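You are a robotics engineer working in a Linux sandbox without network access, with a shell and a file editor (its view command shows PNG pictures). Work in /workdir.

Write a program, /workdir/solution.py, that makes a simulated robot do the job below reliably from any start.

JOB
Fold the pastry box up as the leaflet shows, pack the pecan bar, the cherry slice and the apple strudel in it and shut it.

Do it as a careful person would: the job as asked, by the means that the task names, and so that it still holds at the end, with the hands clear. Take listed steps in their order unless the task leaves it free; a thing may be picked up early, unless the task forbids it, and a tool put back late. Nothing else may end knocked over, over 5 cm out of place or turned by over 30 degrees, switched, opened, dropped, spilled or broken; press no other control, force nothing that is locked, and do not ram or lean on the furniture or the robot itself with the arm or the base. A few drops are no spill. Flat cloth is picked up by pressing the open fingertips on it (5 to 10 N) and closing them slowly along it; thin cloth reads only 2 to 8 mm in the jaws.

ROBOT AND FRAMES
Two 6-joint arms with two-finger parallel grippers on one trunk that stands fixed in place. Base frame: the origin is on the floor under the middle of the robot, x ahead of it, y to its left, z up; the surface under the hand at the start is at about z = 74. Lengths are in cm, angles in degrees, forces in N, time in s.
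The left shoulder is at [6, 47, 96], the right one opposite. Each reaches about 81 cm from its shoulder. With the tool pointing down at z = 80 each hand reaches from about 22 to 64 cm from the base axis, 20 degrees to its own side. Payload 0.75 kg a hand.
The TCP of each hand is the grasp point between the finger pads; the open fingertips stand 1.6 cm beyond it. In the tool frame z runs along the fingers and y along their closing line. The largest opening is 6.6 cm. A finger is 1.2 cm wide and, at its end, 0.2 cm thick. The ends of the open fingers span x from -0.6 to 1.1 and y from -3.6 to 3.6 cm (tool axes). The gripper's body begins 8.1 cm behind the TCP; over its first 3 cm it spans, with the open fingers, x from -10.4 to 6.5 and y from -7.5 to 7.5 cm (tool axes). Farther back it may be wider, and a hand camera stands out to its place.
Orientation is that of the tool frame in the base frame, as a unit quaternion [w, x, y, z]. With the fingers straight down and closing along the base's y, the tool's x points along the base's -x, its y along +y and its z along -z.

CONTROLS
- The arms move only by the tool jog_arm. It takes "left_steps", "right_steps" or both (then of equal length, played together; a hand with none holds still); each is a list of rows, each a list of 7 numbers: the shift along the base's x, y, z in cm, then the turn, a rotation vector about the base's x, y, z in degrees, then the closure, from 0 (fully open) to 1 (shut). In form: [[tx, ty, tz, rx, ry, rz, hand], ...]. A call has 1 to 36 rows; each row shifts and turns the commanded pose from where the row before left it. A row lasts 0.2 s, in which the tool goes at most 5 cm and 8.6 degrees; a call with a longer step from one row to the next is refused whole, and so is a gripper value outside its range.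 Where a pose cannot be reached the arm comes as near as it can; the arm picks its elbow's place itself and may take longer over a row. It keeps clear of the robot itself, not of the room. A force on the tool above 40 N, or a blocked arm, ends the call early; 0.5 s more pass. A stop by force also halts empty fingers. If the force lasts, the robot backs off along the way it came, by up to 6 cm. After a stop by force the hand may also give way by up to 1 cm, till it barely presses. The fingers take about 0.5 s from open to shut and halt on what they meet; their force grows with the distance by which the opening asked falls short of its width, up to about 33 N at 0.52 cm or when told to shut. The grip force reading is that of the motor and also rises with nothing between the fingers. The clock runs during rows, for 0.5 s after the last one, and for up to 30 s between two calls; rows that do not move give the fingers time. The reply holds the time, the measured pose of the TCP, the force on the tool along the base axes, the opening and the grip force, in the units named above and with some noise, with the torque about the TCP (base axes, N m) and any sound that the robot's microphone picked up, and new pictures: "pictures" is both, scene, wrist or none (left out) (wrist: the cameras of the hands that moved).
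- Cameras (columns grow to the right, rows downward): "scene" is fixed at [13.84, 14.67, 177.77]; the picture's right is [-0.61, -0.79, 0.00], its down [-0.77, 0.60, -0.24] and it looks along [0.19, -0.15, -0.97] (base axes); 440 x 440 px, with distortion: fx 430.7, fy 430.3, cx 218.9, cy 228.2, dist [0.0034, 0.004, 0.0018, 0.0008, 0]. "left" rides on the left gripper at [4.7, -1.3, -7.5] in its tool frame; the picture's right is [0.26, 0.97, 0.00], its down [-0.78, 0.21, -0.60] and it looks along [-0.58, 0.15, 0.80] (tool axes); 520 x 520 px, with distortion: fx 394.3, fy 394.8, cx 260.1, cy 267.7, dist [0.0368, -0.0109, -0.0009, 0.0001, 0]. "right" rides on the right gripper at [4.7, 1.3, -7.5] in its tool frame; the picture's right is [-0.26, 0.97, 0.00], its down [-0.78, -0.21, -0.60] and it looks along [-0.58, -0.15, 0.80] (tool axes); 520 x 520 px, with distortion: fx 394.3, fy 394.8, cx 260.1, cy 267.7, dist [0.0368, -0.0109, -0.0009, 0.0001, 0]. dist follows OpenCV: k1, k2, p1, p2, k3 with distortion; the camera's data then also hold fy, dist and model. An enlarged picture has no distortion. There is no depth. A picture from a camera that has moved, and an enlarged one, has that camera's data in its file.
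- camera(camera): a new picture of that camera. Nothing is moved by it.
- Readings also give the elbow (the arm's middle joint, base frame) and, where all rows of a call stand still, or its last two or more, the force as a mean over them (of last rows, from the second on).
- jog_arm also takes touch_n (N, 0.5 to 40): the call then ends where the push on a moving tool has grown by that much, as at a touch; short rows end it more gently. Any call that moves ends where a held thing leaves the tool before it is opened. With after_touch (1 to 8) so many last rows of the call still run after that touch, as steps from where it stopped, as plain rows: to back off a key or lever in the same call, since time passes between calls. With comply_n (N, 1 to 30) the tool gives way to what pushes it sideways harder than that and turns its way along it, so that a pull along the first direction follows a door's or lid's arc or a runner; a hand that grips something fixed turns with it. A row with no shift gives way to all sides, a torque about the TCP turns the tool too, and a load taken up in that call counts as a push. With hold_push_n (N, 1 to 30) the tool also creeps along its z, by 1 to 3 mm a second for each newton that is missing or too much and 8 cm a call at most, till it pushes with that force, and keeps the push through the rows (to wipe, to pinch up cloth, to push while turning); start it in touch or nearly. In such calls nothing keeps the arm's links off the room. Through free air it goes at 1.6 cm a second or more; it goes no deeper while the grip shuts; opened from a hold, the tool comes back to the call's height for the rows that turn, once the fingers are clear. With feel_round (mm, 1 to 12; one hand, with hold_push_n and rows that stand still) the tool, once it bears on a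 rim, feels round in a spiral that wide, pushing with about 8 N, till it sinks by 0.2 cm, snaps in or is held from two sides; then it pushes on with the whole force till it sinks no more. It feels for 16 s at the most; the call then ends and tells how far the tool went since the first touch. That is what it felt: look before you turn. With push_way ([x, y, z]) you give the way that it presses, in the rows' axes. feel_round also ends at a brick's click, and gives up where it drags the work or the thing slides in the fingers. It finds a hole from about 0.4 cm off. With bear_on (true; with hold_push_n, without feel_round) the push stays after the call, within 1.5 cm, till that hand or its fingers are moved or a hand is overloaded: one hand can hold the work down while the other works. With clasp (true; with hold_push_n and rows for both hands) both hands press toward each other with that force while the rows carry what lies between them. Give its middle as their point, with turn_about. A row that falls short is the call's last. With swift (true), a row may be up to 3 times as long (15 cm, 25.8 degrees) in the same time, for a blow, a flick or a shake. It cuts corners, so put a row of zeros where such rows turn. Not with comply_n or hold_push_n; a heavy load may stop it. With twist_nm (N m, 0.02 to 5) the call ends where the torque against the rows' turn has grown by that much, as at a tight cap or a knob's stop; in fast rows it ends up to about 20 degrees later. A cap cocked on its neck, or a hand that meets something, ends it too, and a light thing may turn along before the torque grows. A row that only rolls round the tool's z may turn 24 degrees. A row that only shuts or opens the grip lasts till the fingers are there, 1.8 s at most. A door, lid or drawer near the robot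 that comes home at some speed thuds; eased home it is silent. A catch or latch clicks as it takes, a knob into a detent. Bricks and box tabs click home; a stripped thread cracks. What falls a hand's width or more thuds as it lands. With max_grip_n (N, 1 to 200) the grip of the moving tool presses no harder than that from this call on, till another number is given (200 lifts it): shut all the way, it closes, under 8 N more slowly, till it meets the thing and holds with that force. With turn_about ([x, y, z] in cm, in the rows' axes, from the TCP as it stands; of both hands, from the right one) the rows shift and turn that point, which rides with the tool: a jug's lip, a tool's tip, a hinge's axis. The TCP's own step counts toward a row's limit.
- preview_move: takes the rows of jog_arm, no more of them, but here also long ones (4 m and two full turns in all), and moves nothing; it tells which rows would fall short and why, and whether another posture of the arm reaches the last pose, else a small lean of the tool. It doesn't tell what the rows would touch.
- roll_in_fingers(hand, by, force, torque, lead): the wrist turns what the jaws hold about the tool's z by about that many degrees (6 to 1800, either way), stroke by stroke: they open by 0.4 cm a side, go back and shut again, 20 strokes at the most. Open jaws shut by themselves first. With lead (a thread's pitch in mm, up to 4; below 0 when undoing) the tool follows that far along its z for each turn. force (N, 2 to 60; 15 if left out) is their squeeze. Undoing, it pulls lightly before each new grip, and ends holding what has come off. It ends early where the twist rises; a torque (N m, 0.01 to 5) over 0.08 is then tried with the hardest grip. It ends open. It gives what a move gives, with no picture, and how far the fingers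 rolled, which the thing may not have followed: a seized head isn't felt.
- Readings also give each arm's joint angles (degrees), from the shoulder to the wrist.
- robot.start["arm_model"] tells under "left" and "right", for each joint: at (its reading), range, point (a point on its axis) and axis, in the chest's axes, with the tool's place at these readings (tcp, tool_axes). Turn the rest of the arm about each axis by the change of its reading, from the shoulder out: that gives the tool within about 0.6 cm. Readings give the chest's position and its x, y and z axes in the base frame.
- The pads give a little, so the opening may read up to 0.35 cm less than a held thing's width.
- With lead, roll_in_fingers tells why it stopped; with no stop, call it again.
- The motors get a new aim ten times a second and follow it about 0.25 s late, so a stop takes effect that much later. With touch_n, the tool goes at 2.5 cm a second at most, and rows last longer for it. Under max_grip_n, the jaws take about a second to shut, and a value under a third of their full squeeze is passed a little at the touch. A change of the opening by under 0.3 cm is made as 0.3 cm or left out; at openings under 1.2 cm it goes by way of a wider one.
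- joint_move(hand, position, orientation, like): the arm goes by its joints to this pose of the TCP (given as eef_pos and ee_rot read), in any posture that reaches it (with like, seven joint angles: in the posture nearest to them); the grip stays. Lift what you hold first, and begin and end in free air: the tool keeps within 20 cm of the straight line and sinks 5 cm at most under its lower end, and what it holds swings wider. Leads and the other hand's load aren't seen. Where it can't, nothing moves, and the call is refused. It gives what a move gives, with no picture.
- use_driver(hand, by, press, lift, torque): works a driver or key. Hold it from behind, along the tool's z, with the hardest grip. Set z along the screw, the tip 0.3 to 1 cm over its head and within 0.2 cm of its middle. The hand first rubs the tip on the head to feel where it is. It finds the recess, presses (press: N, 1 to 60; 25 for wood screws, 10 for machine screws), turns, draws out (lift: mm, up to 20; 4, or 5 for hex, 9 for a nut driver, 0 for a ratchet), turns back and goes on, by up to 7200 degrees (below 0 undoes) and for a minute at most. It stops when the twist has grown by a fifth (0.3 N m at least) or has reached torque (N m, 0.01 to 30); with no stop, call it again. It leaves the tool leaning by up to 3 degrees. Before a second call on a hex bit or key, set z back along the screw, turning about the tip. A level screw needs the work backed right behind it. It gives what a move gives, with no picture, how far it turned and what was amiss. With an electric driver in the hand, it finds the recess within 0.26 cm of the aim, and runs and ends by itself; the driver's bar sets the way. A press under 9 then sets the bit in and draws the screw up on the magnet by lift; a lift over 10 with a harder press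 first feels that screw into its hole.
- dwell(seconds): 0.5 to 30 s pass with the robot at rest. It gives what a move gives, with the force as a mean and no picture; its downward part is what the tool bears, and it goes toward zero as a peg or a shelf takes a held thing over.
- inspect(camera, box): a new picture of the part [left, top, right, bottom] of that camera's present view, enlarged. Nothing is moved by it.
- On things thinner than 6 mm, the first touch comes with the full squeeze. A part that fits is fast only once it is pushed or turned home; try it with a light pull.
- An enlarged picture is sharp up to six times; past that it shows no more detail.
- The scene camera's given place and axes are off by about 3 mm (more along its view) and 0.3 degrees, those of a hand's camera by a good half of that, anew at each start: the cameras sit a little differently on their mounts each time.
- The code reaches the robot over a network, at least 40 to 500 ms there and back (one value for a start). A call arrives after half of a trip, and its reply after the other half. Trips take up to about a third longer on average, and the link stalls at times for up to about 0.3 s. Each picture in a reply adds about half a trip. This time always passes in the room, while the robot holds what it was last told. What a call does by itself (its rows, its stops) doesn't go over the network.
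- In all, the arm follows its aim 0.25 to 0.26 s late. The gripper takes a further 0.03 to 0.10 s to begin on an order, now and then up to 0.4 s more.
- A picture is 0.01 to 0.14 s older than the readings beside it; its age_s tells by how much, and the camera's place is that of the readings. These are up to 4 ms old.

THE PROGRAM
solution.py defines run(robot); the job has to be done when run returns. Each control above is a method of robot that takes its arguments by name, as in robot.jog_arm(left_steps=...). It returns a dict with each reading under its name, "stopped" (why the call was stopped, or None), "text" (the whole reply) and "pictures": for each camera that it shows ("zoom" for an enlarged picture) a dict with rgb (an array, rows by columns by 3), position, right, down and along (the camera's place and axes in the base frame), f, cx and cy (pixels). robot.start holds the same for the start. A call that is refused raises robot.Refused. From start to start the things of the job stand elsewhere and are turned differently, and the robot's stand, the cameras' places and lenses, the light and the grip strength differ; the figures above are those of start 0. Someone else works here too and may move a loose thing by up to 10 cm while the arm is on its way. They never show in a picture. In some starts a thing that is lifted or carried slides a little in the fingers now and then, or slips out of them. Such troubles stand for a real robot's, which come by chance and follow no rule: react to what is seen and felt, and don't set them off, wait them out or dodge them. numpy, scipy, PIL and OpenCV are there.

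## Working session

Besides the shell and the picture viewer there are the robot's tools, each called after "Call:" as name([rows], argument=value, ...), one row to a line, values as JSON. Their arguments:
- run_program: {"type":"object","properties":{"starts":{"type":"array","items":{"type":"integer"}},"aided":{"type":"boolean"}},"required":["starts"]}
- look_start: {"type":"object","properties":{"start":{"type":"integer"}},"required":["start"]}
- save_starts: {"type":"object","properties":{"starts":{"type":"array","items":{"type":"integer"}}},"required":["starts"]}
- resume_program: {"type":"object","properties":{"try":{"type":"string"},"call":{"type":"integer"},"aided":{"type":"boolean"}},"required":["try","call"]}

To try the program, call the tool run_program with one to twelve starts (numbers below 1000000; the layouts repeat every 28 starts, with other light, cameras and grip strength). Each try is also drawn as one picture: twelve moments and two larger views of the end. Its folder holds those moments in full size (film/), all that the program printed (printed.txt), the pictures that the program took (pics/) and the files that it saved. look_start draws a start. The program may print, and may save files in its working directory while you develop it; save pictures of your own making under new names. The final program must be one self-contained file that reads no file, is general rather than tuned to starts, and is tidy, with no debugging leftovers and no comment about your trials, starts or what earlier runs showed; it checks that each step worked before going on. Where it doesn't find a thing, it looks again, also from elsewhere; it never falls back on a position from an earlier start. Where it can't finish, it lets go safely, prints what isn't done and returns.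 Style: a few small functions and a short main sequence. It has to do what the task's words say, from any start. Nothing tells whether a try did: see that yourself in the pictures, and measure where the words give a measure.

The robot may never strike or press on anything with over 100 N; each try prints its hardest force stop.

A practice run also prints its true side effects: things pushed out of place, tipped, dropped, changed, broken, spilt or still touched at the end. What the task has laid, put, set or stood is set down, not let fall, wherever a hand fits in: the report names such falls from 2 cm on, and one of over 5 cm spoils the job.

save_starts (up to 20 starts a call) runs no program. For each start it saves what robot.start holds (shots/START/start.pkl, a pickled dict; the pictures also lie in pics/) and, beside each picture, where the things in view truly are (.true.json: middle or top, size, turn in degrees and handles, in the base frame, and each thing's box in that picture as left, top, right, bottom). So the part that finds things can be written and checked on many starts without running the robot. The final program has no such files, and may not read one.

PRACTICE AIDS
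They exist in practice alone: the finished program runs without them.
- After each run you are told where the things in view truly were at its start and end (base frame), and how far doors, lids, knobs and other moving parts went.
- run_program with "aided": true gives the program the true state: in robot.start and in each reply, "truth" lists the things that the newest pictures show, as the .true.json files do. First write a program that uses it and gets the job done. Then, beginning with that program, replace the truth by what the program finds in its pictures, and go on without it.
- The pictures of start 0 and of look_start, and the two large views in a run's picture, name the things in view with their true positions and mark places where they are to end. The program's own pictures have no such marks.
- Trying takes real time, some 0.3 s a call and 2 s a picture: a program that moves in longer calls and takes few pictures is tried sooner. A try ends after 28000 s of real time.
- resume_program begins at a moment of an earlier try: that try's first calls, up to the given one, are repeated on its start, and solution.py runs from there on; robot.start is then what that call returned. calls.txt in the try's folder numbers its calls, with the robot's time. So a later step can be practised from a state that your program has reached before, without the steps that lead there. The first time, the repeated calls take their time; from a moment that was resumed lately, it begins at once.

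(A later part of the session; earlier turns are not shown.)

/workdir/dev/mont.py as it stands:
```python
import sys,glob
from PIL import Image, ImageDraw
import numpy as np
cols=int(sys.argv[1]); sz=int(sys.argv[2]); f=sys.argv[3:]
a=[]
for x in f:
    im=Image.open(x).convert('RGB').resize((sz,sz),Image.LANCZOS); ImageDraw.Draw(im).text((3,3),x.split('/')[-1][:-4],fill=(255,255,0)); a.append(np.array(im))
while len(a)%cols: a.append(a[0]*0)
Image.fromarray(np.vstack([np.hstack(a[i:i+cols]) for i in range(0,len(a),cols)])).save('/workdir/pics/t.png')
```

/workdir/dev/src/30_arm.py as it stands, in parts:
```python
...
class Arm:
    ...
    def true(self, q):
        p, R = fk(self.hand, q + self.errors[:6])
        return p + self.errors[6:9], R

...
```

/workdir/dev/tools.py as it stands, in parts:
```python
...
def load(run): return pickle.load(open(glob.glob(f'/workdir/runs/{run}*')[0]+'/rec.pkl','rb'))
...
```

```bash
cd /workdir; ls; ls dev dev/src; wc -l dev/src/*; cat dev/b.sh dev/l.sh
```

```text
__pycache__
dev
pics
runs
shots
solution.py
start0
dev:
b.sh
e1.py
e2.py
e3.py
e4.py
e5.py
kin.py
l.sh
last.sh
lib0.py
m1.py
mk.sh
mont.py
off.py
res.py
resume.py
src
t.py
tools.py
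vis.py

dev/src:
10_geo.py
20_vis.py
30_arm.py
40_fold.py
90_dev.py
  123 dev/src/10_geo.py
  318 dev/src/20_vis.py
  209 dev/src/30_arm.py
   29 dev/src/40_fold.py
   51 dev/src/90_dev.py
  730 total
#!/bin/bash
# b.sh main.py [run checkpoint]: dev build
cd /workdir/dev; cat src/[1-7]*.py src/90_dev.py $1 > /workdir/solution.py
if [ -n "$2" ]; then python3 - $2 $3 >> /workdir/solution.py <<'P'
import sys,glob,base64,pickle
f=glob.glob(f'/workdir/runs/{sys.argv[1]}*/ck_{sys.argv[2]}.pkl')[0]; b=open(f,'rb').read()
print(f'RESUME={base64.b64encode(b)!r}'); print(f.split('/')[-2],'call',pickle.loads(b)['calls'],file=sys.stderr)
P
fi
python3 -m py_compile /workdir/solution.py
#!/bin/bash
# l.sh [cols size n]: log and fit pictures of the last run (or of R=glob)
d=$(ls -d /workdir/runs/${R:-*} | tail -1); echo $d; cut -c1-${W:-210} $d/log.txt | tail -n ${N:-150}; tail -5 $d/printed.txt
f=$(ls $d/fit_*.jpg 2>/dev/null| tail -n ${3:-8}); [ -n "$f" ] && python3 /workdir/dev/mont.py ${1:-4} ${2:-340} $f; true
```

```bash
cd /workdir/dev; cat src/10_geo.py src/20_vis.py
```

```text
"""Folds the pastry box, packs the three pastries in it and shuts it.

Lengths are in cm and angles in degrees. The box's own frame has its origin under the middle of
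the base, X across the box, Y toward the lid and Z up.
"""
import cv2
import numpy as np
from scipy.spatial.transform import Rotation
import pickle, copy, time, traceback  #dev
np.set_printoptions(precision=2, suppress=True, linewidth=200)  #dev
LOG = open('log.txt', 'w')  #dev
def log(*a): print(*a, file=LOG, flush=True)  #dev

TABLE = 74.0
UP = np.array([0.0, 0.0, 1.0])


class Trouble(Exception):
    """A step did not work."""


# ---------------------------------------------------------------- geometry and the arms' joints
def rv(v):
    angle = np.linalg.norm(v) * np.pi / 180
    if angle < 1e-12:
        return np.eye(3)
    x, y, z = unit(v)
    cross = np.array([[0, -z, y], [z, 0, -x], [-y, x, 0]])
    return np.eye(3) + np.sin(angle) * cross + (1 - np.cos(angle)) * cross @ cross


def rvec(R):
    return Rotation.from_matrix(R).as_rotvec(degrees=True)


def Rx(a):
    return rv([a, 0, 0])


def Ry(a):
    return rv([0, a, 0])


def Rz(a):
    return rv([0, 0, a])


def sind(a):
    return np.sin(np.radians(a))


def cosd(a):
    return np.cos(np.radians(a))


def atand(y, x):
    return np.degrees(np.arctan2(y, x))


def unit(v):
    return np.asarray(v, float) / np.linalg.norm(v)


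def frame(z, y):
    """The tool's axes with the fingers along z and the closing line as near to y as can be."""
    z = unit(z)
    y = unit(y - z * (z @ y))
    return np.column_stack([np.cross(y, z), y, z])


SHOULDER = {'left': np.array([6, 47, 96.0]), 'right': np.array([6, -47, 96.0])}
SENSE = {'left': np.array([-1, 1, 1, -1, 1, -1]), 'right': np.ones(6)}
UPPER_ARM, CRANK, FOREARM, WRIST = np.hypot(30, 6), atand(6, 30), 30.0, 20.0
LIMITS = np.array([[-175, 175], [-104, 70], [CRANK + 6, 178], [-175, 175], [4, 126], [-175, 175]])


def chain(hand, q):
    """Elbow, wrist, TCP and tool axes at these joint angles."""
    q = q * SENSE[hand]
    elbow = SHOULDER[hand] + UPPER_ARM * (Rz(q[0]) @ Ry(q[1] + CRANK))[:, 2]
    forearm = Rz(q[0]) @ Ry(q[1] + q[2])
    wrist = elbow + FOREARM * forearm[:, 2]
    R = forearm @ Rz(q[3]) @ Ry(q[4]) @ Rz(q[5])
    return elbow, wrist, wrist + WRIST * R[:, 2], R


def fk(hand, q):
    return chain(hand, q)[2:]


def ik(hand, p, R):
    """Joint angles for a pose; beyond reach, those of the stretched arm."""
    d = p - WRIST * R[:, 2] - SHOULDER[hand]
    bend = np.degrees(np.arccos(np.clip((d @ d - UPPER_ARM ** 2 - FOREARM ** 2) / (2 * UPPER_ARM * FOREARM), -1, 1)))
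    lean = atand(np.hypot(d[0], d[1]), d[2]) - atand(FOREARM * sind(bend), UPPER_ARM + FOREARM * cosd(bend))
    swing = atand(d[1], d[0])
    W = (Rz(swing) @ Ry(lean + bend)).T @ R
    return SENSE[hand] * [swing, lean - CRANK, bend + CRANK, atand(W[1, 2], W[0, 2]),
                          atand(np.hypot(W[0, 2], W[1, 2]), W[2, 2]), atand(W[2, 1], -W[2, 0])]


def leeway(q):
    """Degrees to the nearest joint limit; below 0 the pose is out of reach."""
    return min((q - LIMITS[:, 0]).min(), (LIMITS[:, 1] - q).min())


def jacobian(hand, q):
    """Turn and shift of the tool for one degree of each joint."""
    p, R = fk(hand, q)
    moved = [fk(hand, q + 0.01 * e) for e in np.eye(6)]
    return 100 * np.array([[*rvec(R2 @ R.T), *(p2 - p)] for p2, R2 in moved]).T


def fingertip(side=0, opening=0.0):
    """The inner edge of a fingertip (side 1 or -1), or the point between both, in the tool frame."""
    return np.array([0.42, side * opening / 2, 1.6])


def put(point, place, R):
    """The pose, with axes R, that has the given point of the tool at the given place."""
    return np.asarray(place, float) - R @ point, R


# ---------------------------------------------------------------- the box and how it is seen
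THICK = 0.3


def symmetric(half):
    return half + [(-x, y) for x, y in half[::-1]]


def box_panels():
    """name: (parent, point on its crease, crease axis, outline), all on the flat blank."""
    tab = [(2.9, -18.4), (3.1, -18.7), (6.15, -18.7), (6.35, -18.4)]
    panels = {
        'base': (None, (0, 0), (1, 0), symmetric([(8.4, -8.9), (8.4, 8.9)])),
        'front': ('base', (0, -8.9), (-1, 0), symmetric([(8.55, -13.4), (8.55, -8.9)])),
        'top': ('front', (0, -13.4), (-1, 0), symmetric([(8.15, -14.1), (8.15, -13.4)])),
        'inner': ('top', (0, -14.1), (-1, 0), symmetric(tab + [(7.85, -18.4), (8.1, -14.1)])),
        'back': ('base', (0, 8.9), (1, 0), symmetric([(8.4, 8.9), (8.4, 13.4)])),
        'lid': ('back', (0, 13.4), (1, 0), symmetric([(7.95, 13.4), (7.95, 30.2)])),
        'flap': ('lid', (0, 30.2), (1, 0), symmetric([(7.5, 30.2), (6.3, 33.9)]))}
    wing = [(7.95, 14.05), (8.7, 14.2), (9.9, 14.8), (10.85, 15.7), (11.45, 16.85), (11.65, 18.1),
            (11.65, 28.1), (7.95, 29.5)]
    for s, name in ((-1, 'left'), (1, 'right')):
        def flip(points):
            return [(s * x, y) for x, y in points][::s]
        panels[name] = ('base', (s * 8.4, 0), (0, -s),
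                        flip([(8.4, -8.6), (12.9, -8.6), (12.9, 8.6), (8.4, 8.6)]))
        panels[name + ' front ear'] = (name, (0, -8.6), (-1, 0), flip(
            [(8.73, -14.4), (11.72, -14.4), (12.72, -12.4), (12.72, -8.6), (8.73, -8.6)]))
        panels[name + ' back ear'] = (name, (0, 8.6), (1, 0), flip(
            [(8.73, 8.6), (12.72, 8.6), (12.72, 11.8), (11.72, 13.8), (8.73, 13.8)]))
        panels[name + ' wing'] = ('lid', (s * 7.95, 0), (0, -s), flip(wing))
    return panels


PANELS = box_panels()
NAMES = list(PANELS)
CREASES = NAMES[1:]
SLOTS = [[(x0, -8.45), (x0, -8.0), (x1, -8.0), (x1, -8.45)] for x0, x1 in ((-6.45, -2.8), (2.8, 6.45))]


def chart_cells(points):
    return (np.asarray(points)[..., :2] + (14, 20)) * 40


def draw_chart():
    chart = np.full((2240, 1120), 255, np.uint8)
    for i, name in enumerate(NAMES):
        cv2.fillPoly(chart, [np.int32(chart_cells(PANELS[name][3]))], i)
    return chart


CHART = draw_chart()


def panel_at(points):
    cell = np.clip(np.nan_to_num(chart_cells(points)), 0, (1119, 2239)).astype(int)
    return CHART[cell[..., 1], cell[..., 0]]


def rim_samples(step=0.25):
    """Points along all rims: panel, place, outward normal, panel on the other side (or 255)."""
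    rows = []
    for i, outline in [(i, PANELS[n][3]) for i, n in enumerate(NAMES)] + [(0, s) for s in SLOTS]:
        outline = np.array(outline, float)
        for a, b in zip(outline, np.roll(outline, -1, 0)):
            n = max(1, int(np.linalg.norm(b - a) / step))
            out = unit([b[1] - a[1], a[0] - b[0]])
            for t in (np.arange(n) + 0.5) / n:
                p = a + t * (b - a)
                other = panel_at(p + 0.08 * out)
                rows.append([i, *p, *out, 255 if other == i else other])
    rows = np.array(rows)
    return rows[:, 0].astype(int), rows[:, 1:3], rows[:, 3:5], rows[:, 5].astype(int)


RIM_PANEL, RIM_POINT, RIM_OUT, RIM_OTHER = rim_samples()


def descends(name, ancestor):
    return name is not None and (name == ancestor or descends(PANELS[name][0], ancestor))


class Box:
    """Pose of the box and the angles of its creases."""

    def __init__(self, p, R, angles=None):
        self.p, self.R = np.array(p, float), np.array(R, float)
        self.angles = dict(angles or {n: 0.0 for n in NAMES})

    def copy(self):
        return Box(self.p, self.R, self.angles)

    def frames(self):
        """name: (rotation, shift) that takes a point of the flat blank to where it is now."""
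        out = {}
        for name, (parent, point, axis, _) in PANELS.items():
            R, p = out[parent] if parent else (self.R, self.p)
            turn, pivot = rv(np.array([*axis, 0]) * self.angles[name]), np.array([*point, THICK / 2])
            out[name] = (R @ turn, p + R @ (pivot - turn @ pivot))
        return out

    def point(self, xyz, name='base'):
        R, p = self.frames()[name]
        return np.asarray(xyz, float) @ R.T + p

    def stepped(self, step, centre):
        """Moved by step: turn about centre (3), shift (3), then each crease."""
        turn = rv(step[:3])
        box = Box(centre + turn @ (self.p - centre) + step[3:6], turn @ self.R, self.angles)
        for name, change in zip(CREASES, step[6:]):
            box.angles[name] += change
        return box

    def edges(self, eye):
        """The edges seen from eye: points, directions, weights, panels."""
        frames = self.frames()
        R = np.array([frames[n][0] for n in NAMES])
        p = np.array([frames[n][1] for n in NAMES])
        local_eye = np.einsum('kji,kj->ki', R, eye - p)
        view = local_eye[RIM_PANEL]
        rim_seen = ((view[:, :2] - RIM_POINT) * RIM_OUT).sum(1) > 0
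        bend = np.array([self.angles[n] for n in NAMES])[np.maximum(RIM_PANEL, RIM_OTHER % 255)]
        crease = RIM_OTHER != 255
        points, weights, index = [], [], []
        for z, face_seen in ((THICK, view[:, 2] > THICK), (0.0, view[:, 2] < 0)):
            weight = np.where(face_seen != rim_seen, 1.0, 0.5 * face_seen)
            weight = np.where(crease, 0.4 * face_seen * (bend > 30), weight)
            inset = crease * (z / 2) * np.tan(np.radians(np.clip(bend, 0, 110) / 2))
            keep = np.flatnonzero(weight > 0)
            points.append(np.column_stack([RIM_POINT - inset[:, None] * RIM_OUT, np.full(len(bend), z)])[keep])
            weights.append(weight[keep])
            index.append(keep)
        points, weights, index = map(np.concatenate, (points, weights, index))
        panel = RIM_PANEL[index]
        along = np.column_stack([-RIM_OUT[index, 1], RIM_OUT[index, 0], 0 * index])
        points = np.einsum('nij,nj->ni', R[panel], points) + p[panel]
        along = np.einsum('nij,nj->ni', R[panel], along)
        seen = np.ones(len(points), bool)
        for k in range(len(NAMES)):
            local = (points - p[k]) @ R[k]
            face = THICK if local_eye[k, 2] > THICK / 2 else 0.0
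            t = (face - local[:, 2]) / (local_eye[k, 2] - local[:, 2] + 1e-9)
            hit = local + t[:, None] * (local_eye[k] - local)
            seen &= ~((t > 0.004) & (t < 1) & (panel_at(hit) == k) & (panel != k))
        return points[seen], along[seen], weights[seen], panel[seen]

    def motions(self, points, panel, centre):
        """How the points move with each entry of a step."""
        rad, frames = np.pi / 180, self.frames()
        columns = [rad * np.cross(e, points - centre) for e in np.eye(3)]
        columns += [np.tile(e, (len(points), 1)) for e in np.eye(3)]
        for name in CREASES:
            _, point, axis, _ = PANELS[name]
            R, p = frames[name]
            carried = np.array([descends(n, name) for n in NAMES])[panel]
            columns.append(rad * carried[:, None] * np.cross(R @ [*axis, 0], points - R @ [*point, THICK / 2] - p))
        return np.stack(columns, -1)


def finger_corners(side, opening):
    return np.array([(x, side * (opening / 2 + y), z) for z, xs, ys in
                     ((1.6, (-0.07, 0.9), (0, 0.2)), (-8.1, (-2.1, 2.9), (0.0, 4.3))) for x in xs for y in ys])


class View:
    """An undistorted picture with its camera, and maps of how edge-like each pixel is."""
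    TURNS = 12

    def __init__(self, picture, eye, axes, hand_pose=None, opening=None):
        self.eye, self.axes = eye, axes
        self.f = np.array([picture['f'], picture.get('fy', picture['f'])])
        self.c = np.array([picture['cx'], picture['cy']])
        K = np.array([[self.f[0], 0, self.c[0]], [0, self.f[1], self.c[1]], [0, 0, 1]])
        dist = np.array(picture.get('dist', np.zeros(5)), float)
        self.rgb = cv2.undistort(np.ascontiguousarray(picture['rgb'], np.uint8), K, dist)
        self.size = np.array(self.rgb.shape[1::-1])
        self.clear = np.zeros(self.rgb.shape[:2], np.uint8)
        self.clear[8:-8, 6:-6] = 1
        if hand_pose is not None:
            self.hide_fingers(hand_pose, opening)
        self.tensor = self.edge_tensor()
        self.maps = {}

    def pixels(self, points):
        q = (np.asarray(points, float) - self.eye) @ self.axes
        return q[..., :2] / np.maximum(q[..., 2:], 0.3) * self.f + self.c

    def hide_fingers(self, pose, opening):
        mask = np.zeros_like(self.clear)
        for side in (-1, 1):
            corners = finger_corners(side, opening)
            corners[4:] = corners[:4] + 0.8 * (corners[4:] - corners[:4])
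            cv2.fillConvexPoly(mask, cv2.convexHull(np.int32(self.pixels(corners @ pose[1].T + pose[0]))), 1)
        self.clear[cv2.dilate(mask, np.ones((23, 23))) > 0] = 0

    def edge_tensor(self):
        log = np.log(cv2.GaussianBlur(np.float32(self.rgb), (0, 0), 0.9) + 12)
        r, g, b = cv2.split(log)
        xx = yy = xy = 0
        for channel in ((r + g + b) / 3, 3.5 * (r - g), 1.5 * (g - b)):
            dx, dy = (cv2.Sobel(channel, cv2.CV_32F, i, 1 - i, scale=1 / 8) for i in (1, 0))
            xx, yy, xy = xx + dx * dx, yy + dy * dy, xy + dx * dy
        return np.dstack([xx - yy, 2 * xy, xx + yy]) * self.clear[..., None]

    def edge_maps(self, blur):
        """For each direction of an edge's normal, how near each pixel is to such an edge (0 to 1)."""
        if blur not in self.maps:
            shrink = max(1, blur // 2)
            maps = []
            for a in np.arange(self.TURNS) * 2 * np.pi / self.TURNS:
                m = self.tensor @ np.float32([np.cos(a), np.sin(a), -0.4]) / 0.6
                m = np.maximum(m, 0) / (self.tensor[..., 2] + 0.035 ** 2)
                m = cv2.dilate(cv2.blur(m, (3, 3)), np.ones((shrink + 1 - shrink % 2,) * 2))[::shrink, ::shrink]
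                maps.append(cv2.GaussianBlur(m, (0, 0), 0.6 * blur / shrink))
            maps = np.array(maps)
            maps[:, [0, -1]] = maps[:, :, [0, -1]] = 0
            self.maps[blur] = maps, shrink
        return self.maps[blur]

    def linearised(self, box, centre, margin=0):
        """Pixels of the box's edges, their normals, weights and how they move with a step."""
        points, along, weight, panel = box.edges(self.eye)
        uv = self.pixels(points)
        keep = ((points - self.eye) @ self.axes[:, 2] > 2) & (uv > -margin).all(1) & (uv < self.size + margin).all(1)
        if not margin:
            cell = np.clip(uv, 0, self.size - 1).astype(int)
            keep &= self.clear[cell[:, 1], cell[:, 0]] > 0
        points, along, weight, panel, uv = (a[keep] for a in (points, along, weight, panel, uv))
        q = (points - self.eye) @ self.axes
        project = (self.axes.T[None, :2] - (q[:, :2] / q[:, 2:])[..., None] * self.axes[:, 2]) \
            * (self.f / q[:, 2:])[..., None]
        tangent = np.einsum('nij,nj->ni', project, along)
        length = np.linalg.norm(tangent, axis=1) + 1e-9
        normal = np.column_stack([-tangent[:, 1], tangent[:, 0]]) / length[:, None]
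        return uv, normal, weight * np.sqrt(length / 25), project @ box.motions(points, panel, centre), panel


def search(view, box, centre, prior, blurs, rng):
    """The step, drawn from ever narrower clouds, that lays the box's edges best on the picture's."""
    mean, cov, stiffness = np.zeros(len(prior)), prior, np.linalg.inv(prior)
    for blur in blurs:
        uv, normal, weight, moves, _ = view.linearised(box.stepped(mean, centre), centre, 4 * blur)
        if len(uv) < 10:
            break
        pick = rng.permutation(len(uv))[:260]
        weight = weight[pick] * len(uv) / len(pick)
        maps, shrink = view.edge_maps(blur)
        turn = np.round(atand(normal[pick, 1], normal[pick, 0]) / 180 * View.TURNS).astype(int) % View.TURNS
        base, flat = mean, np.float32(moves[pick].transpose(2, 1, 0).reshape(len(mean), -1))
        for count in (2500, 800, 800):
            steps = rng.multivariate_normal(mean, cov, count, method='cholesky')
            cell = ((np.float32(steps - base) @ flat).reshape(count, 2, -1) + np.float32(uv[pick].T)) / shrink + 0.5
            u, v = (np.clip(cell[:, i], 0, maps.shape[2 - i] - 1).astype(np.int32) for i in (0, 1))
            score = maps[turn, v, u] @ weight - 0.7 * ((steps @ stiffness) * steps).sum(1)
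            best = steps[np.argsort(-score)[:40]]
            mean, cov = best.mean(0), 0.9 * np.cov(best.T) + 0.25 * cov
    return mean


def polish(view, box, centre, prior, step):
    """Least squares on the nearest edges: the step, its covariance, and the points' support and weight."""
    stiffness = np.linalg.inv(prior)
    for reach in (7, 5, 4, 3, 3):
        uv, normal, weight, moves, panel = view.linearised(box.stepped(step, centre), centre)
        if len(uv) < 10:
            return step, prior, 0 * weight, weight, panel
        offsets = np.arange(-reach, reach + 0.1, 0.5)
        at = np.float32(uv[:, None] + offsets[:, None] * normal[:, None])
        tensor = cv2.remap(view.tensor, at[..., 0], at[..., 1], cv2.INTER_LINEAR)
        nx, ny = normal.T
        power = np.einsum('nkc,cn->nk', tensor, [nx * nx - ny * ny, 2 * nx * ny, 0 * nx - 0.4]).clip(0) / 0.6
        peak = np.zeros_like(power, bool)
        peak[:, 1:-1] = (power[:, 1:-1] >= power[:, :-2]) & (power[:, 1:-1] > power[:, 2:])
        strength = peak * power / (tensor[..., 2] + 0.025 ** 2) * np.exp(-2 * (offsets / reach) ** 2)
        miss, support = offsets[strength.argmax(1)], strength.max(1)
        J, w = np.einsum('ni,nip->np', normal, moves), 0.1 * weight * support
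        H = (J.T * w) @ J + stiffness
        step = step + np.linalg.solve(H, J.T @ (w * miss) - stiffness @ step)
    return step, np.linalg.inv(H), support, weight, panel


def fit(view, box, centre, prior, tries=3):
    """A score, the step from this box to the one in the picture, its covariance, and the share of edges found."""
    rng, found = np.random.default_rng(0), []
    for attempt in range(tries + 1):
        step = np.zeros(len(prior))
        if attempt:
            step = search(view, box, centre, prior, (16, 8, 4, 2)[(attempt - 1) % 3:], rng)
        step, cov, support, weight, panel = polish(view, box, centre, prior, step)
        score = (support - 0.1) @ weight - 0.7 * step @ np.linalg.solve(prior, step)
        found.append((score, step, cov, support @ weight / (weight.sum() + 10)))
    view.scores = [round(f[0]) for f in found]  #dev
    return max(found, key=lambda f: f[0])


def candidates(view, box, reach, turn, count=6):
    """The likeliest places of the box within reach and turn of the given one."""
    maps, shrink = view.edge_maps(16)
    maps = maps - 0.8 * maps.mean(0)
    ticks = np.arange(-reach, reach + 0.1, 1.2)
    shifts = np.array([(x, y, 0) for x in ticks for y in ticks])
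    found = []
    for yaw in np.arange(-turn, turn + 0.1, 4):
        turned = Box(box.p, Rz(yaw) @ box.R, box.angles)
        points, along, weight, _ = (a[::7] for a in turned.edges(view.eye))
        uv = view.pixels(points + shifts[:, None])
        tangent = view.pixels(points + 0.1 * along + shifts[:, None]) - uv
        way = np.round(atand(tangent[..., 0], -tangent[..., 1]) / 180 * View.TURNS).astype(int) % View.TURNS
        u, v = (np.clip(uv[..., i] / shrink + 0.5, 0, maps.shape[2 - i] - 1).astype(int) for i in (0, 1))
        score = maps[way, v, u] @ weight
        found += [(score[i], yaw, shifts[i]) for i in np.argsort(-score)[:12]]
    best = []
    for _, yaw, shift in sorted(found, key=lambda f: -f[0]):
        if len(best) < count and all(np.linalg.norm(shift - s) + abs(yaw - y) / 3 > 4 for y, s in best):
            best.append((yaw, shift))
    return [Box(box.p + shift, Rz(yaw) @ box.R, box.angles) for yaw, shift in best]
```

```bash
cd /workdir/dev; cat src/30_arm.py src/40_fold.py src/90_dev.py; cat m1.py
```

```text
# ---------------------------------------------------------------- the arms
OPEN = 6.6
FRICTION = np.array([0.08, 0.68, 0.38, 0.15, 0.2, 0.15])


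class Arm:
    """Moves one hand in true poses: makes up for its joints' offsets, sag and friction."""

    def __init__(self, cell, hand):
        self.cell, self.hand = cell, hand
        self.errors = np.zeros(12)
        self.way, self.trim = np.zeros(6), np.zeros(6)
        self.grip, self.pressing = 0.0, False
        self.forget_aim()

    def read(self, name):
        return np.array(self.cell.reply[f'{self.hand}_{name}'], float)

    def read_pose(self):
        return self.read('eef_pos'), Rotation.from_quat(np.roll(self.read('ee_rot'), -1)).as_matrix()

    def read_joints(self):
        return ik(self.hand, *self.read_pose())

    def forget_aim(self):
        self.sent, self.q = self.read_pose(), self.read_joints()

    def true(self, q):
        p, R = fk(self.hand, q + self.errors[:6])
        return p + self.errors[6:9], R

    def pose(self):
        return self.true(self.read_joints())

    def goal(self):
        return self.true(self.q)

    def joints(self, p, R):
        return ik(self.hand, p - self.errors[6:9], R) - self.errors[:6]

    def leeway(self, *poses):
        return min(leeway(self.joints(p, R)) for p, R in poses)

    def aim(self, q):
        """The pose to ask for so that the joints come to rest at q."""
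        self.way = np.zeros(6) if self.pressing else np.clip(self.way + (q - self.q) / 0.2, -1, 1)
        self.q = q
        elbow, _, tcp, _ = chain(self.hand, q)
        sag = np.zeros(6)
        sag[1:3] = -0.023 * np.hypot(*(tcp - SHOULDER[self.hand])[:2]), -0.012 * np.hypot(*(tcp - elbow)[:2])
        return fk(self.hand, np.clip(q + sag + FRICTION * self.way + self.trim, *LIMITS.T))

    def row(self, q):
        p, R = self.aim(q)
        row = [*(p - self.sent[0]), *rvec(R @ self.sent[1].T), self.grip]
        self.sent = p, R
        return [float(x) for x in row]

    def follow(self, poses, step=3.0, turn=6.0, rest=0, **options):
        """Straight through the poses; a pose may have a new opening as its third entry."""
        path, (p, R), grip = [], self.goal(), self.grip
        for pose in poses:
            shift, spin = pose[0] - p, rvec(pose[1] @ R.T)
            new_grip = float(np.clip(1 - pose[2] / OPEN, 0, 1)) if len(pose) > 2 else grip
            n = int(max(np.linalg.norm(shift) / step, np.linalg.norm(spin) / turn)) + 1
            path += [(self.joints(p + t * shift, rv(t * spin) @ R), grip + t * (new_grip - grip))
                     for t in np.arange(1, n + 1) / n]
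            p, R, grip = pose[0], pose[1], new_grip
        return self.play(path + path[-1:] * rest, **options)

    def play(self, path, **options):
        """Runs (joints, grip) pairs. Tells whether the arm got through them."""
        if min(leeway(q) for q, _ in path) < -1:
            raise Trouble(f'the {self.hand} hand cannot reach')
        for start in range(0, len(path), 36):
            rows = []
            for q, self.grip in path[start:start + 36]:
                rows.append(self.row(q))
            reply = self.cell.call('jog_arm', **{self.hand + '_steps': rows}, pictures='none', **options)
            self.cell.trace(self)  #dev
            if reply['stopped'] or 'out of reach' in reply['text']:
                self.forget_aim()
                return False
        return True

    def move(self, p, R, **options):
        return self.follow([(p, R)], **options)

    def swing(self, p, R):
        """A long way through free air, the wrist going round the way that its joints allow."""
        start, end = self.q, self.joints(p, R)
        p0 = self.goal()[0]
        n = int(max(np.linalg.norm(p - p0) / 3.2, np.abs(end - start)[[0, 3, 4, 5]].sum() / 7)) + 1
        path = []
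        for t in np.arange(1, n + 1) / n:
            q = start + t * (end - start)
            straight = self.joints(p0 + t * (p - p0), self.true(q)[1])
            path.append((straight if leeway(straight) > 0 else q, self.grip))
        return self.play(path)

    def settle(self, within=0.15, tries=3):
        """Takes out what the hand is still off its goal, in free air."""
        for _ in range(tries):
            (p, R), (p0, R0) = self.pose(), self.goal()
            if np.linalg.norm(p - p0) < within and np.linalg.norm(rvec(R @ R0.T)) < 4 * within:
                break
            miss = self.q - self.read_joints()
            wrong = np.abs(miss) > 0.06
            self.trim = np.clip(self.trim + np.where(miss * self.way > 0.5 * np.abs(miss), miss, 0.4 * miss) * wrong, -1.5, 1.5)
            self.way = np.where(wrong, np.sign(miss), self.way)
            self.play([(self.q, self.grip)])

    def set_opening(self, opening, rest=2, **options):
        self.grip = float(np.clip(1 - opening / OPEN, 0, 1))
        return self.play([(self.q, self.grip)] * (1 + rest), **options)

    def wake(self):
        """Gives the arm a first aim that is known exactly."""
        p, R = self.aim(self.q)
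        self.cell.call('joint_move', hand=self.hand, position=p.tolist(),
                       orientation=np.roll(Rotation.from_matrix(R).as_quat(), 1).tolist())
        self.sent = p, R

    def view(self):
        """A new picture from this hand's camera, placed where the camera truly is."""
        picture = self.cell.call('camera', camera=self.hand)['pictures'][self.hand]
        return self.placed(picture)

    def placed(self, picture):
        (p0, R0), (p, R) = self.read_pose(), self.pose()
        eye = p + R @ (R0.T @ (picture['position'] - p0) + self.errors[9:])
        axes = R @ R0.T @ np.column_stack([picture['right'], picture['down'], picture['along']])
        return View(picture, eye, axes, (p, R), self.read('opening'))


class Cell:
    """The robot, and one estimate (a Kalman filter) of both arms' errors and the box's state."""
    ERRORS = {'left': slice(0, 12), 'right': slice(12, 24)}
    BOX = 24

    def __init__(self, robot):
        self.robot, self.reply = robot, robot.start
        self.calls, self.truth, self.verbose, self.shots = 0, {}, 0, []  #dev
        self.take_truth()  #dev
        self.left, self.right = Arm(self, 'left'), Arm(self, 'right')
        self.box = Box([40, 12, TABLE], np.eye(3))
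        arm = [1, 0.6, 0.6, 2.8, 2.5, 2.8, 0.6, 0.4, 0.3, 0.15, 0.15, 0.15]
        self.cov = np.diag(np.array(arm * 2 + [9, 9, 25] + [0.1] * len(CREASES)) ** 2)

    def call(self, name, **arguments):
        reply = getattr(self.robot, name)(**arguments)
        self.reply = {**self.reply, **reply}
        self.calls += 1; self.take_truth()  #dev
        return reply

    def doubt(self, shift=0.0, turn=0.0, **creases):
        """Notes that the box may have been moved, and its creases bent, by about so much."""
        spread = [shift, shift, turn] + [creases.get(name.replace(' ', '_'), 0) for name in CREASES]
        self.cov[self.BOX:, self.BOX:] += np.diag(np.square(spread))

    def expect(self, name, angle, spread):
        """Notes where a crease should be now."""
        i = self.BOX + 3 + CREASES.index(name)
        self.cov[i] = self.cov[:, i] = 0
        self.box.angles[name], self.cov[i, i] = angle, spread ** 2

    def spread(self, name):
        return np.sqrt(self.cov.diagonal()[self.BOX + 3 + CREASES.index(name)])

    def look(self, arm, view=None, reach=0, turn=0):
        """Fits the box to a picture from the hand's camera. Tells whether it was found there.

        With reach and turn it is sought that far from where it was thought to be."""
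        view = view or arm.view()
        p, R = arm.pose()
        cov, found = self.cov.copy(), []
        if reach:
            place = slice(self.BOX, self.BOX + 3)
            cov[place] = cov[:, place] = 0
            cov[place, place] = np.diag(np.square([2.5, 2.5, 6]))
        for box in candidates(view, self.box, reach, turn) if reach else [self.box]:
            A = np.zeros((6 + len(CREASES), len(cov)))
            A[:6, self.ERRORS[arm.hand]] = -np.hstack(
                [jacobian(arm.hand, arm.read_joints()), np.eye(6)[:, 3:], np.vstack([0 * R, R])])
            A[3:5, self.BOX:self.BOX + 2] = np.eye(2)
            A[:6, self.BOX + 2] = [*UP, *np.cross(UP, p - box.p) * np.pi / 180]
            A[6:, self.BOX + 3:] = np.eye(len(CREASES))
            prior = A @ cov @ A.T + np.diag(np.square([0.25] * 3 + [0.06] * 3 + [0.3] * len(CREASES)))
            found.append((*fit(view, box, p, prior), box, A, prior))
        score, step, posterior, quality, box, A, prior = max(found, key=lambda f: f[0])
        self.shot(view, box.stepped(step, p), quality)  #dev
        if quality < 0.45:
            log('   look FAILED', round(quality, 2), view.scores)  #dev
            return False
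        self.box, self.cov = box, cov
        gain = self.cov @ A.T @ np.linalg.inv(prior)
        change = gain @ step
        self.cov = self.cov - gain @ (prior - posterior) @ gain.T
        for other in (self.left, self.right):
            other.errors += change[self.ERRORS[other.hand]]
        x, y, yaw, *angles = change[self.BOX:]
        self.box = self.box.stepped(np.array([0, 0, yaw, x, y, 0, *angles]), self.box.p)
        self.compare(f'look{len(self.shots) - 1} q={quality:.2f} {round(score)} {view.scores} step {step[:6].round(1)}')  #dev
        return True

    def at(self, *xyz):
        return self.box.point(xyz)


# ---------------------------------------------------------------- looking and travelling
SAFE = TABLE + 14


def travel(arm, p, R, height=SAFE):
    """Up, across and down to the pose."""
    p0, R0 = arm.goal()
    if p0[2] < height - 1:
        arm.move(np.array([*p0[:2], height]), R0)
    arm.swing(np.array([*p[:2], max(p[2], height)]), R)
    if p[2] < height:
        arm.move(p, R)


def overlook(point, heading, distance, lean=15):
    """A pose from which the hand's camera, turned toward heading, has the point in its clear middle."""
    R = Rz(heading) @ Ry(lean) @ frame(-UP, np.array([0, 1.0, 0]))
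    return put(np.array([4.7, 0, -7.5]) + distance * unit([-0.45, 0, 0.89]), point, R)


def find_blank(cell):
    arm = cell.left
    for place, heading in (((40, 20), -10), ((38, 22), -60), ((45, 10), 20)):
        travel(arm, *overlook([*place, TABLE], heading, 42))
        if cell.look(arm, reach=22, turn=60):
            return
    raise Trouble('the box blank was not found')


TN={'front':'front wall','top':'wall top','inner':'inner wall','back':'back wall','lid':'lid','flap':'lid flap','left':'left side','right':'right side','left wing':'left lid wing','right wing':'right lid wing'}
SHORT={n:''.join(w[0] for w in n.split()).upper() if ' ' in n else n for n in NAMES}
def take_truth(s):
    for t in s.reply.get('truth') or []: s.truth[t['name'].replace('pastry box ','')]=t
def true_angles(s): return {n:s.truth[TN.get(n,n)]['now'] for n in CREASES if TN.get(n,n) in s.truth}
def state(s):
    t=s.truth.get('pastry box')
    return (' '.join(f'{SHORT[n]}={a:.1f}' for n,a in true_angles(s).items() if abs(a)>0.6)+f" @{t['centre'][0]},{t['centre'][1]},{t['yaw']:.0f}"+(f" z{t['centre'][2]} tilt{t['tilt']}" if t['tilt'] or t['centre'][2]>74.25 else '')) if t else ''
def trace(s,arm,force=False):
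    r=s.reply; extra=[l[:160] for l in r['text'].split('\n') if not any(l.startswith(k) for k in ('time_s','left_','right_','chest','left joints','right joints','pictures','truth'))]
    if s.verbose or force or extra or r['stopped']:
        (p,R),(p0,R0)=arm.pose(),arm.goal(); B=s.box.R
        log(f"{s.calls:3d} {arm.hand[0]} tip",(B.T@(p+R@fingertip()-s.box.p)).round(1),'e',(B.T@(p-p0)).round(2),(B.T@rvec(R@R0.T)).round(1),'F',(B.T@arm.read('contact_force')).round(0),'M',(B.T@arm.read('torque')).round(1),f"op {arm.read('opening'):.2f}/{arm.read('grip_force'):.0f}",state(s),r['stopped'] or '',*extra)
def compare(s,tag):
    ta=true_angles(s); t=s.truth.get('pastry box'); yaw=atand(s.box.R[1,0],s.box.R[0,0])
    log(f'{s.calls:3d}  ',tag,('err '+str(np.array([*(s.box.p[:2]-t['centre'][:2]),yaw-t['yaw']]).round(1))) if t else f'box {s.box.p[:2]} {yaw:.1f}',' '.join(f"{SHORT[n]}={a:.0f}±{s.spread(n):.0f}"+(f'({ta[n]:.0f})' if n in ta else '') for n,a in s.box.angles.items() if n!='base' and (s.spread(n)>1.5 or abs(a-ta.get(n,0))>1.5)))
def overlay(v,box,col=(0,0,255)):
    im=v.rgb.copy(); uv=v.linearised(box,box.p)[0]
    for (x,y) in uv: cv2.circle(im,(int(x*4+.5),int(y*4+.5)),4,col,-1,cv2.LINE_AA,2)
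    return im
def shot(s,view,box,quality):
    n=len(s.shots); s.shots.append(s.calls)
    cv2.imwrite(f'fit_{s.calls:04d}.jpg',overlay(view,box)[...,::-1])
def snapshot(s):
    d={k:v for k,v in s.__dict__.items() if k not in('robot','reply','left','right','box')}
    d['box']=(s.box.p,s.box.R,s.box.angles)
    for h in('left','right'): d[h]={k:v for k,v in getattr(s,h).__dict__.items() if k!='cell'}
    return d
def mark(s,name):
    log(f'==== {name} call {s.calls} t={s.reply["time_s"]}',state(s)); pickle.dump(snapshot(s),open(f'ck_{name}.pkl','wb'))
def restore(s,d):
    s.box=Box(*d.pop('box'))
    for h in('left','right'): getattr(s,h).__dict__.update(d.pop(h))
    s.__dict__.update(d); s.take_truth()
def zoom(s,P=None,half=14):
    p=s.reply['pictures'].get('scene') if 0 else getattr(s,'scene_cam',None)
    if p is None:
        p=s.call('camera',camera='scene')['pictures']['scene']; p=s.scene_cam={k:v for k,v in p.items() if k!='rgb'}
    P=s.at(0,0,2) if P is None else P
    Q=(P-p['position'])@np.column_stack([p['right'],p['down'],p['along']]); u=p['f']*Q[:2]/Q[2]+[p['cx'],p['cy']]
    w=half*p['f']/Q[2]; u=np.clip(u,w,440-w)
    r=s.call('inspect',camera='scene',box=[int(x) for x in (u[0]-w,u[1]-w,u[0]+w,u[1]+w)])
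    cv2.imwrite(f'fit_{s.calls:04d}.jpg',r['pictures']['zoom']['rgb'][...,::-1])
for f in (take_truth,trace,compare,shot,mark,zoom): setattr(Cell,f.__name__,f)
def run(robot):
    cell=Cell(robot)
    if 'RESUME' in globals():
        import base64; restore(cell,pickle.loads(base64.b64decode(RESUME)))
    try: main(cell)
    except Exception: log(traceback.format_exc()[-900:])
    log('==== end call',cell.calls,'t',cell.reply['time_s'],state(cell))
def main(cell):
    arm=cell.left; arm.pressing=True
    n=-cell.box.R[:,0]; d=1.65; C=cell.at(-8.4+d,0,0.3)
    def tool(a,s): return rv(a*np.cross(n,UP))@frame(-UP,s*n)
    def pose(a,w,depth,s,lean=0): return (*put(fingertip(-s,w),C-depth*UP-lean*n,tool(a,s)),)
    s=max((1,-1),key=lambda s:arm.leeway(pose(0,6.6,0,s),pose(45,5,0,s)))
    cell.verbose=1
    depth=1.7; a0=-2
    for N,tops in ((11,(8,16,24,32,40,46)),(10,(10,20,30))):
        arm.move(*pose(a0,6.6,depth,s,1.2),rest=1)
        arm.set_opening(0,0,max_grip_n=N); w=arm.read('opening')
        for top in tops:
            if arm.read('grip_force')<4 or w<1.5: break
            arm.move(*pose(top,w,depth,s,1.2+0.03*top),turn=1.5); w=arm.read('opening'); a=top
        cell.zoom()
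        arm.follow([(*pose(a,6.6,depth,s,1.2),6.6)],rest=2)
        arm.move(*pose(a0,6.6,depth,s,0),rest=1)
```

```bash
cd /workdir; ls start0/pics shots/15 shots/15/pics pics | head -70; python3 - <<'P'
import json,glob
f=glob.glob('/workdir/shots/15/pics/*scene*.true.json')[0]
d=json.load(open(f))
print(json.dumps(d)[:5000])
P
```

```text
pics:
blank.png
m0.png
m12.png
m24.png
t.png

shots/15:
pics
start.pkl

shots/15/pics:
000_left.json
000_left.png
000_left.true.json
000_right.json
000_right.png
000_right.true.json
000_scene.json
000_scene.png
000_scene.true.json

start0/pics:
000_left.json
000_left.png
000_right.json
000_right.png
000_scene.json
000_scene.png
{"time_s": 0.0, "things": [{"name": "pastry box", "centre": [40.1, 19.1, 74.1], "size": [16.8, 17.8, 0.3], "yaw": 15.0, "tilt": 0, "foot_top_z": [74.0, 74.3], "box": [182, 139, 278, 199]}, {"name": "pecan bar", "centre": [47.5, -34.0, 75.6], "size": [3.8, 10.0, 2.4], "yaw": 115.0, "tilt": 0, "foot_top_z": [74.4, 76.8], "box": [251, 357, 323, 410]}, {"name": "pastry box inside", "top": [40.1, 19.3, 74.3], "size": [14.1, 14.1], "yaw": 15.0}, {"name": "cherry slice", "centre": [44.4, -27.3, 75.5], "size": [3.8, 10.0, 2.3], "yaw": 115.0, "tilt": 0, "foot_top_z": [74.4, 76.7], "box": [229, 320, 295, 368]}, {"name": "apple strudel", "centre": [41.2, -20.6, 75.8], "size": [4.0, 10.0, 2.8], "yaw": 113.0, "tilt": 0, "foot_top_z": [74.4, 77.2], "box": [209, 288, 271, 327]}, {"name": "pastry box front wall", "centre": [42.9, 8.3, 74.1], "moves": "turns", "axis": [-0.97, -0.25, 0.0], "pivot": [42.3, 10.5, 74.1], "now": -0.0, "shut_open": [90.0, 0.0], "box": [201, 185, 286, 214]}, {"name": "pastry box left side", "centre": [29.8, 16.4, 74.1], "moves": "turns", "axis": [-0.25, 0.97, 0.0], "pivot": [32.0, 17.0, 74.1], "now":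 0.0, "shut_open": [90.0, 0.0], "box": [165, 151, 201, 202]}, {"name": "pastry box wall top", "centre": [43.6, 5.8, 74.1], "moves": "turns", "axis": [-0.97, -0.25, 0.0], "pivot": [43.5, 6.1, 74.1], "now": -0.0, "shut_open": [90.0, 0.0], "box": [207, 198, 285, 215]}, {"name": "pastry box left front ear", "centre": [32.7, 5.4, 74.1], "handles": [[34.1, 3.4, 74.1]], "moves": "turns", "axis": [-0.97, -0.25, 0.0], "pivot": [31.9, 8.1, 74.1], "now": -0.0, "shut_open": [90.0, 0.0], "box": [180, 198, 206, 221]}, {"name": "pastry box inner wall", "centre": [44.2, 3.3, 74.1], "handles": [[44.6, 1.9, 74.1]], "moves": "turns", "axis": [-0.97, -0.25, 0.0], "pivot": [43.6, 5.5, 74.1], "now": -0.0, "shut_open": [90.0, 0.0], "box": [208, 201, 292, 230]}, {"name": "pastry box right side", "centre": [50.4, 21.8, 74.1], "moves": "turns", "axis": [0.25, -0.97, 0.0], "pivot": [48.2, 21.2, 74.1], "now": 0.0, "shut_open": [90.0, 0.0], "box": [253, 137, 298, 185]}, {"name": "pastry box back wall", "centre": [37.3, 29.9, 74.1], "moves": "turns", "axis": [0.97, 0.25, 0.0], "pivot": [37.9, 27.7, 74.1], "now": -0.0, "shut_open": [90.0, 0.0], "box": [179, 129, 252, 149]}, {"name": "pastry box right front ear", "centre": [53.3, 10.7, 74.1], "handles": [[53.4, 8.5, 74.1]], "moves": "turns", "axis": [-0.97, -0.25, 0.0], "pivot": [52.6, 13.5, 74.1], "now": -0.0, "shut_open": [90.0, 0.0], "box": [280, 181, 304, 202]}, {"name": "pastry box left back ear", "centre": [27.0, 27.2, 74.1], "handles": [[27.4, 29.3, 74.1]], "moves": "turns", "axis": [0.97, 0.25, 0.0], "pivot": [27.6, 24.7, 74.1], "now": 0.0, "shut_open": [90.0, 0.0], "box": [162, 140, 182, 153]}, {"name": "pastry box right back ear", "centre": [47.6, 32.5, 74.1], "handles": [[46.7, 34.3, 74.1]], "moves": "turns", "axis": [0.97, 0.25, 0.0], "pivot":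 [48.3, 30.1, 74.1], "now": 0.0, "shut_open": [90.0, 0.0], "box": [248, 125, 270, 139]}, {"name": "pastry box lid", "centre": [34.6, 40.2, 74.1], "moves": "turns", "axis": [0.97, 0.25, 0.0], "pivot": [36.7, 32.1, 74.1], "now": 0.0, "shut_open": [90.0, 0.0], "box": [177, 95, 245, 139]}]}
```

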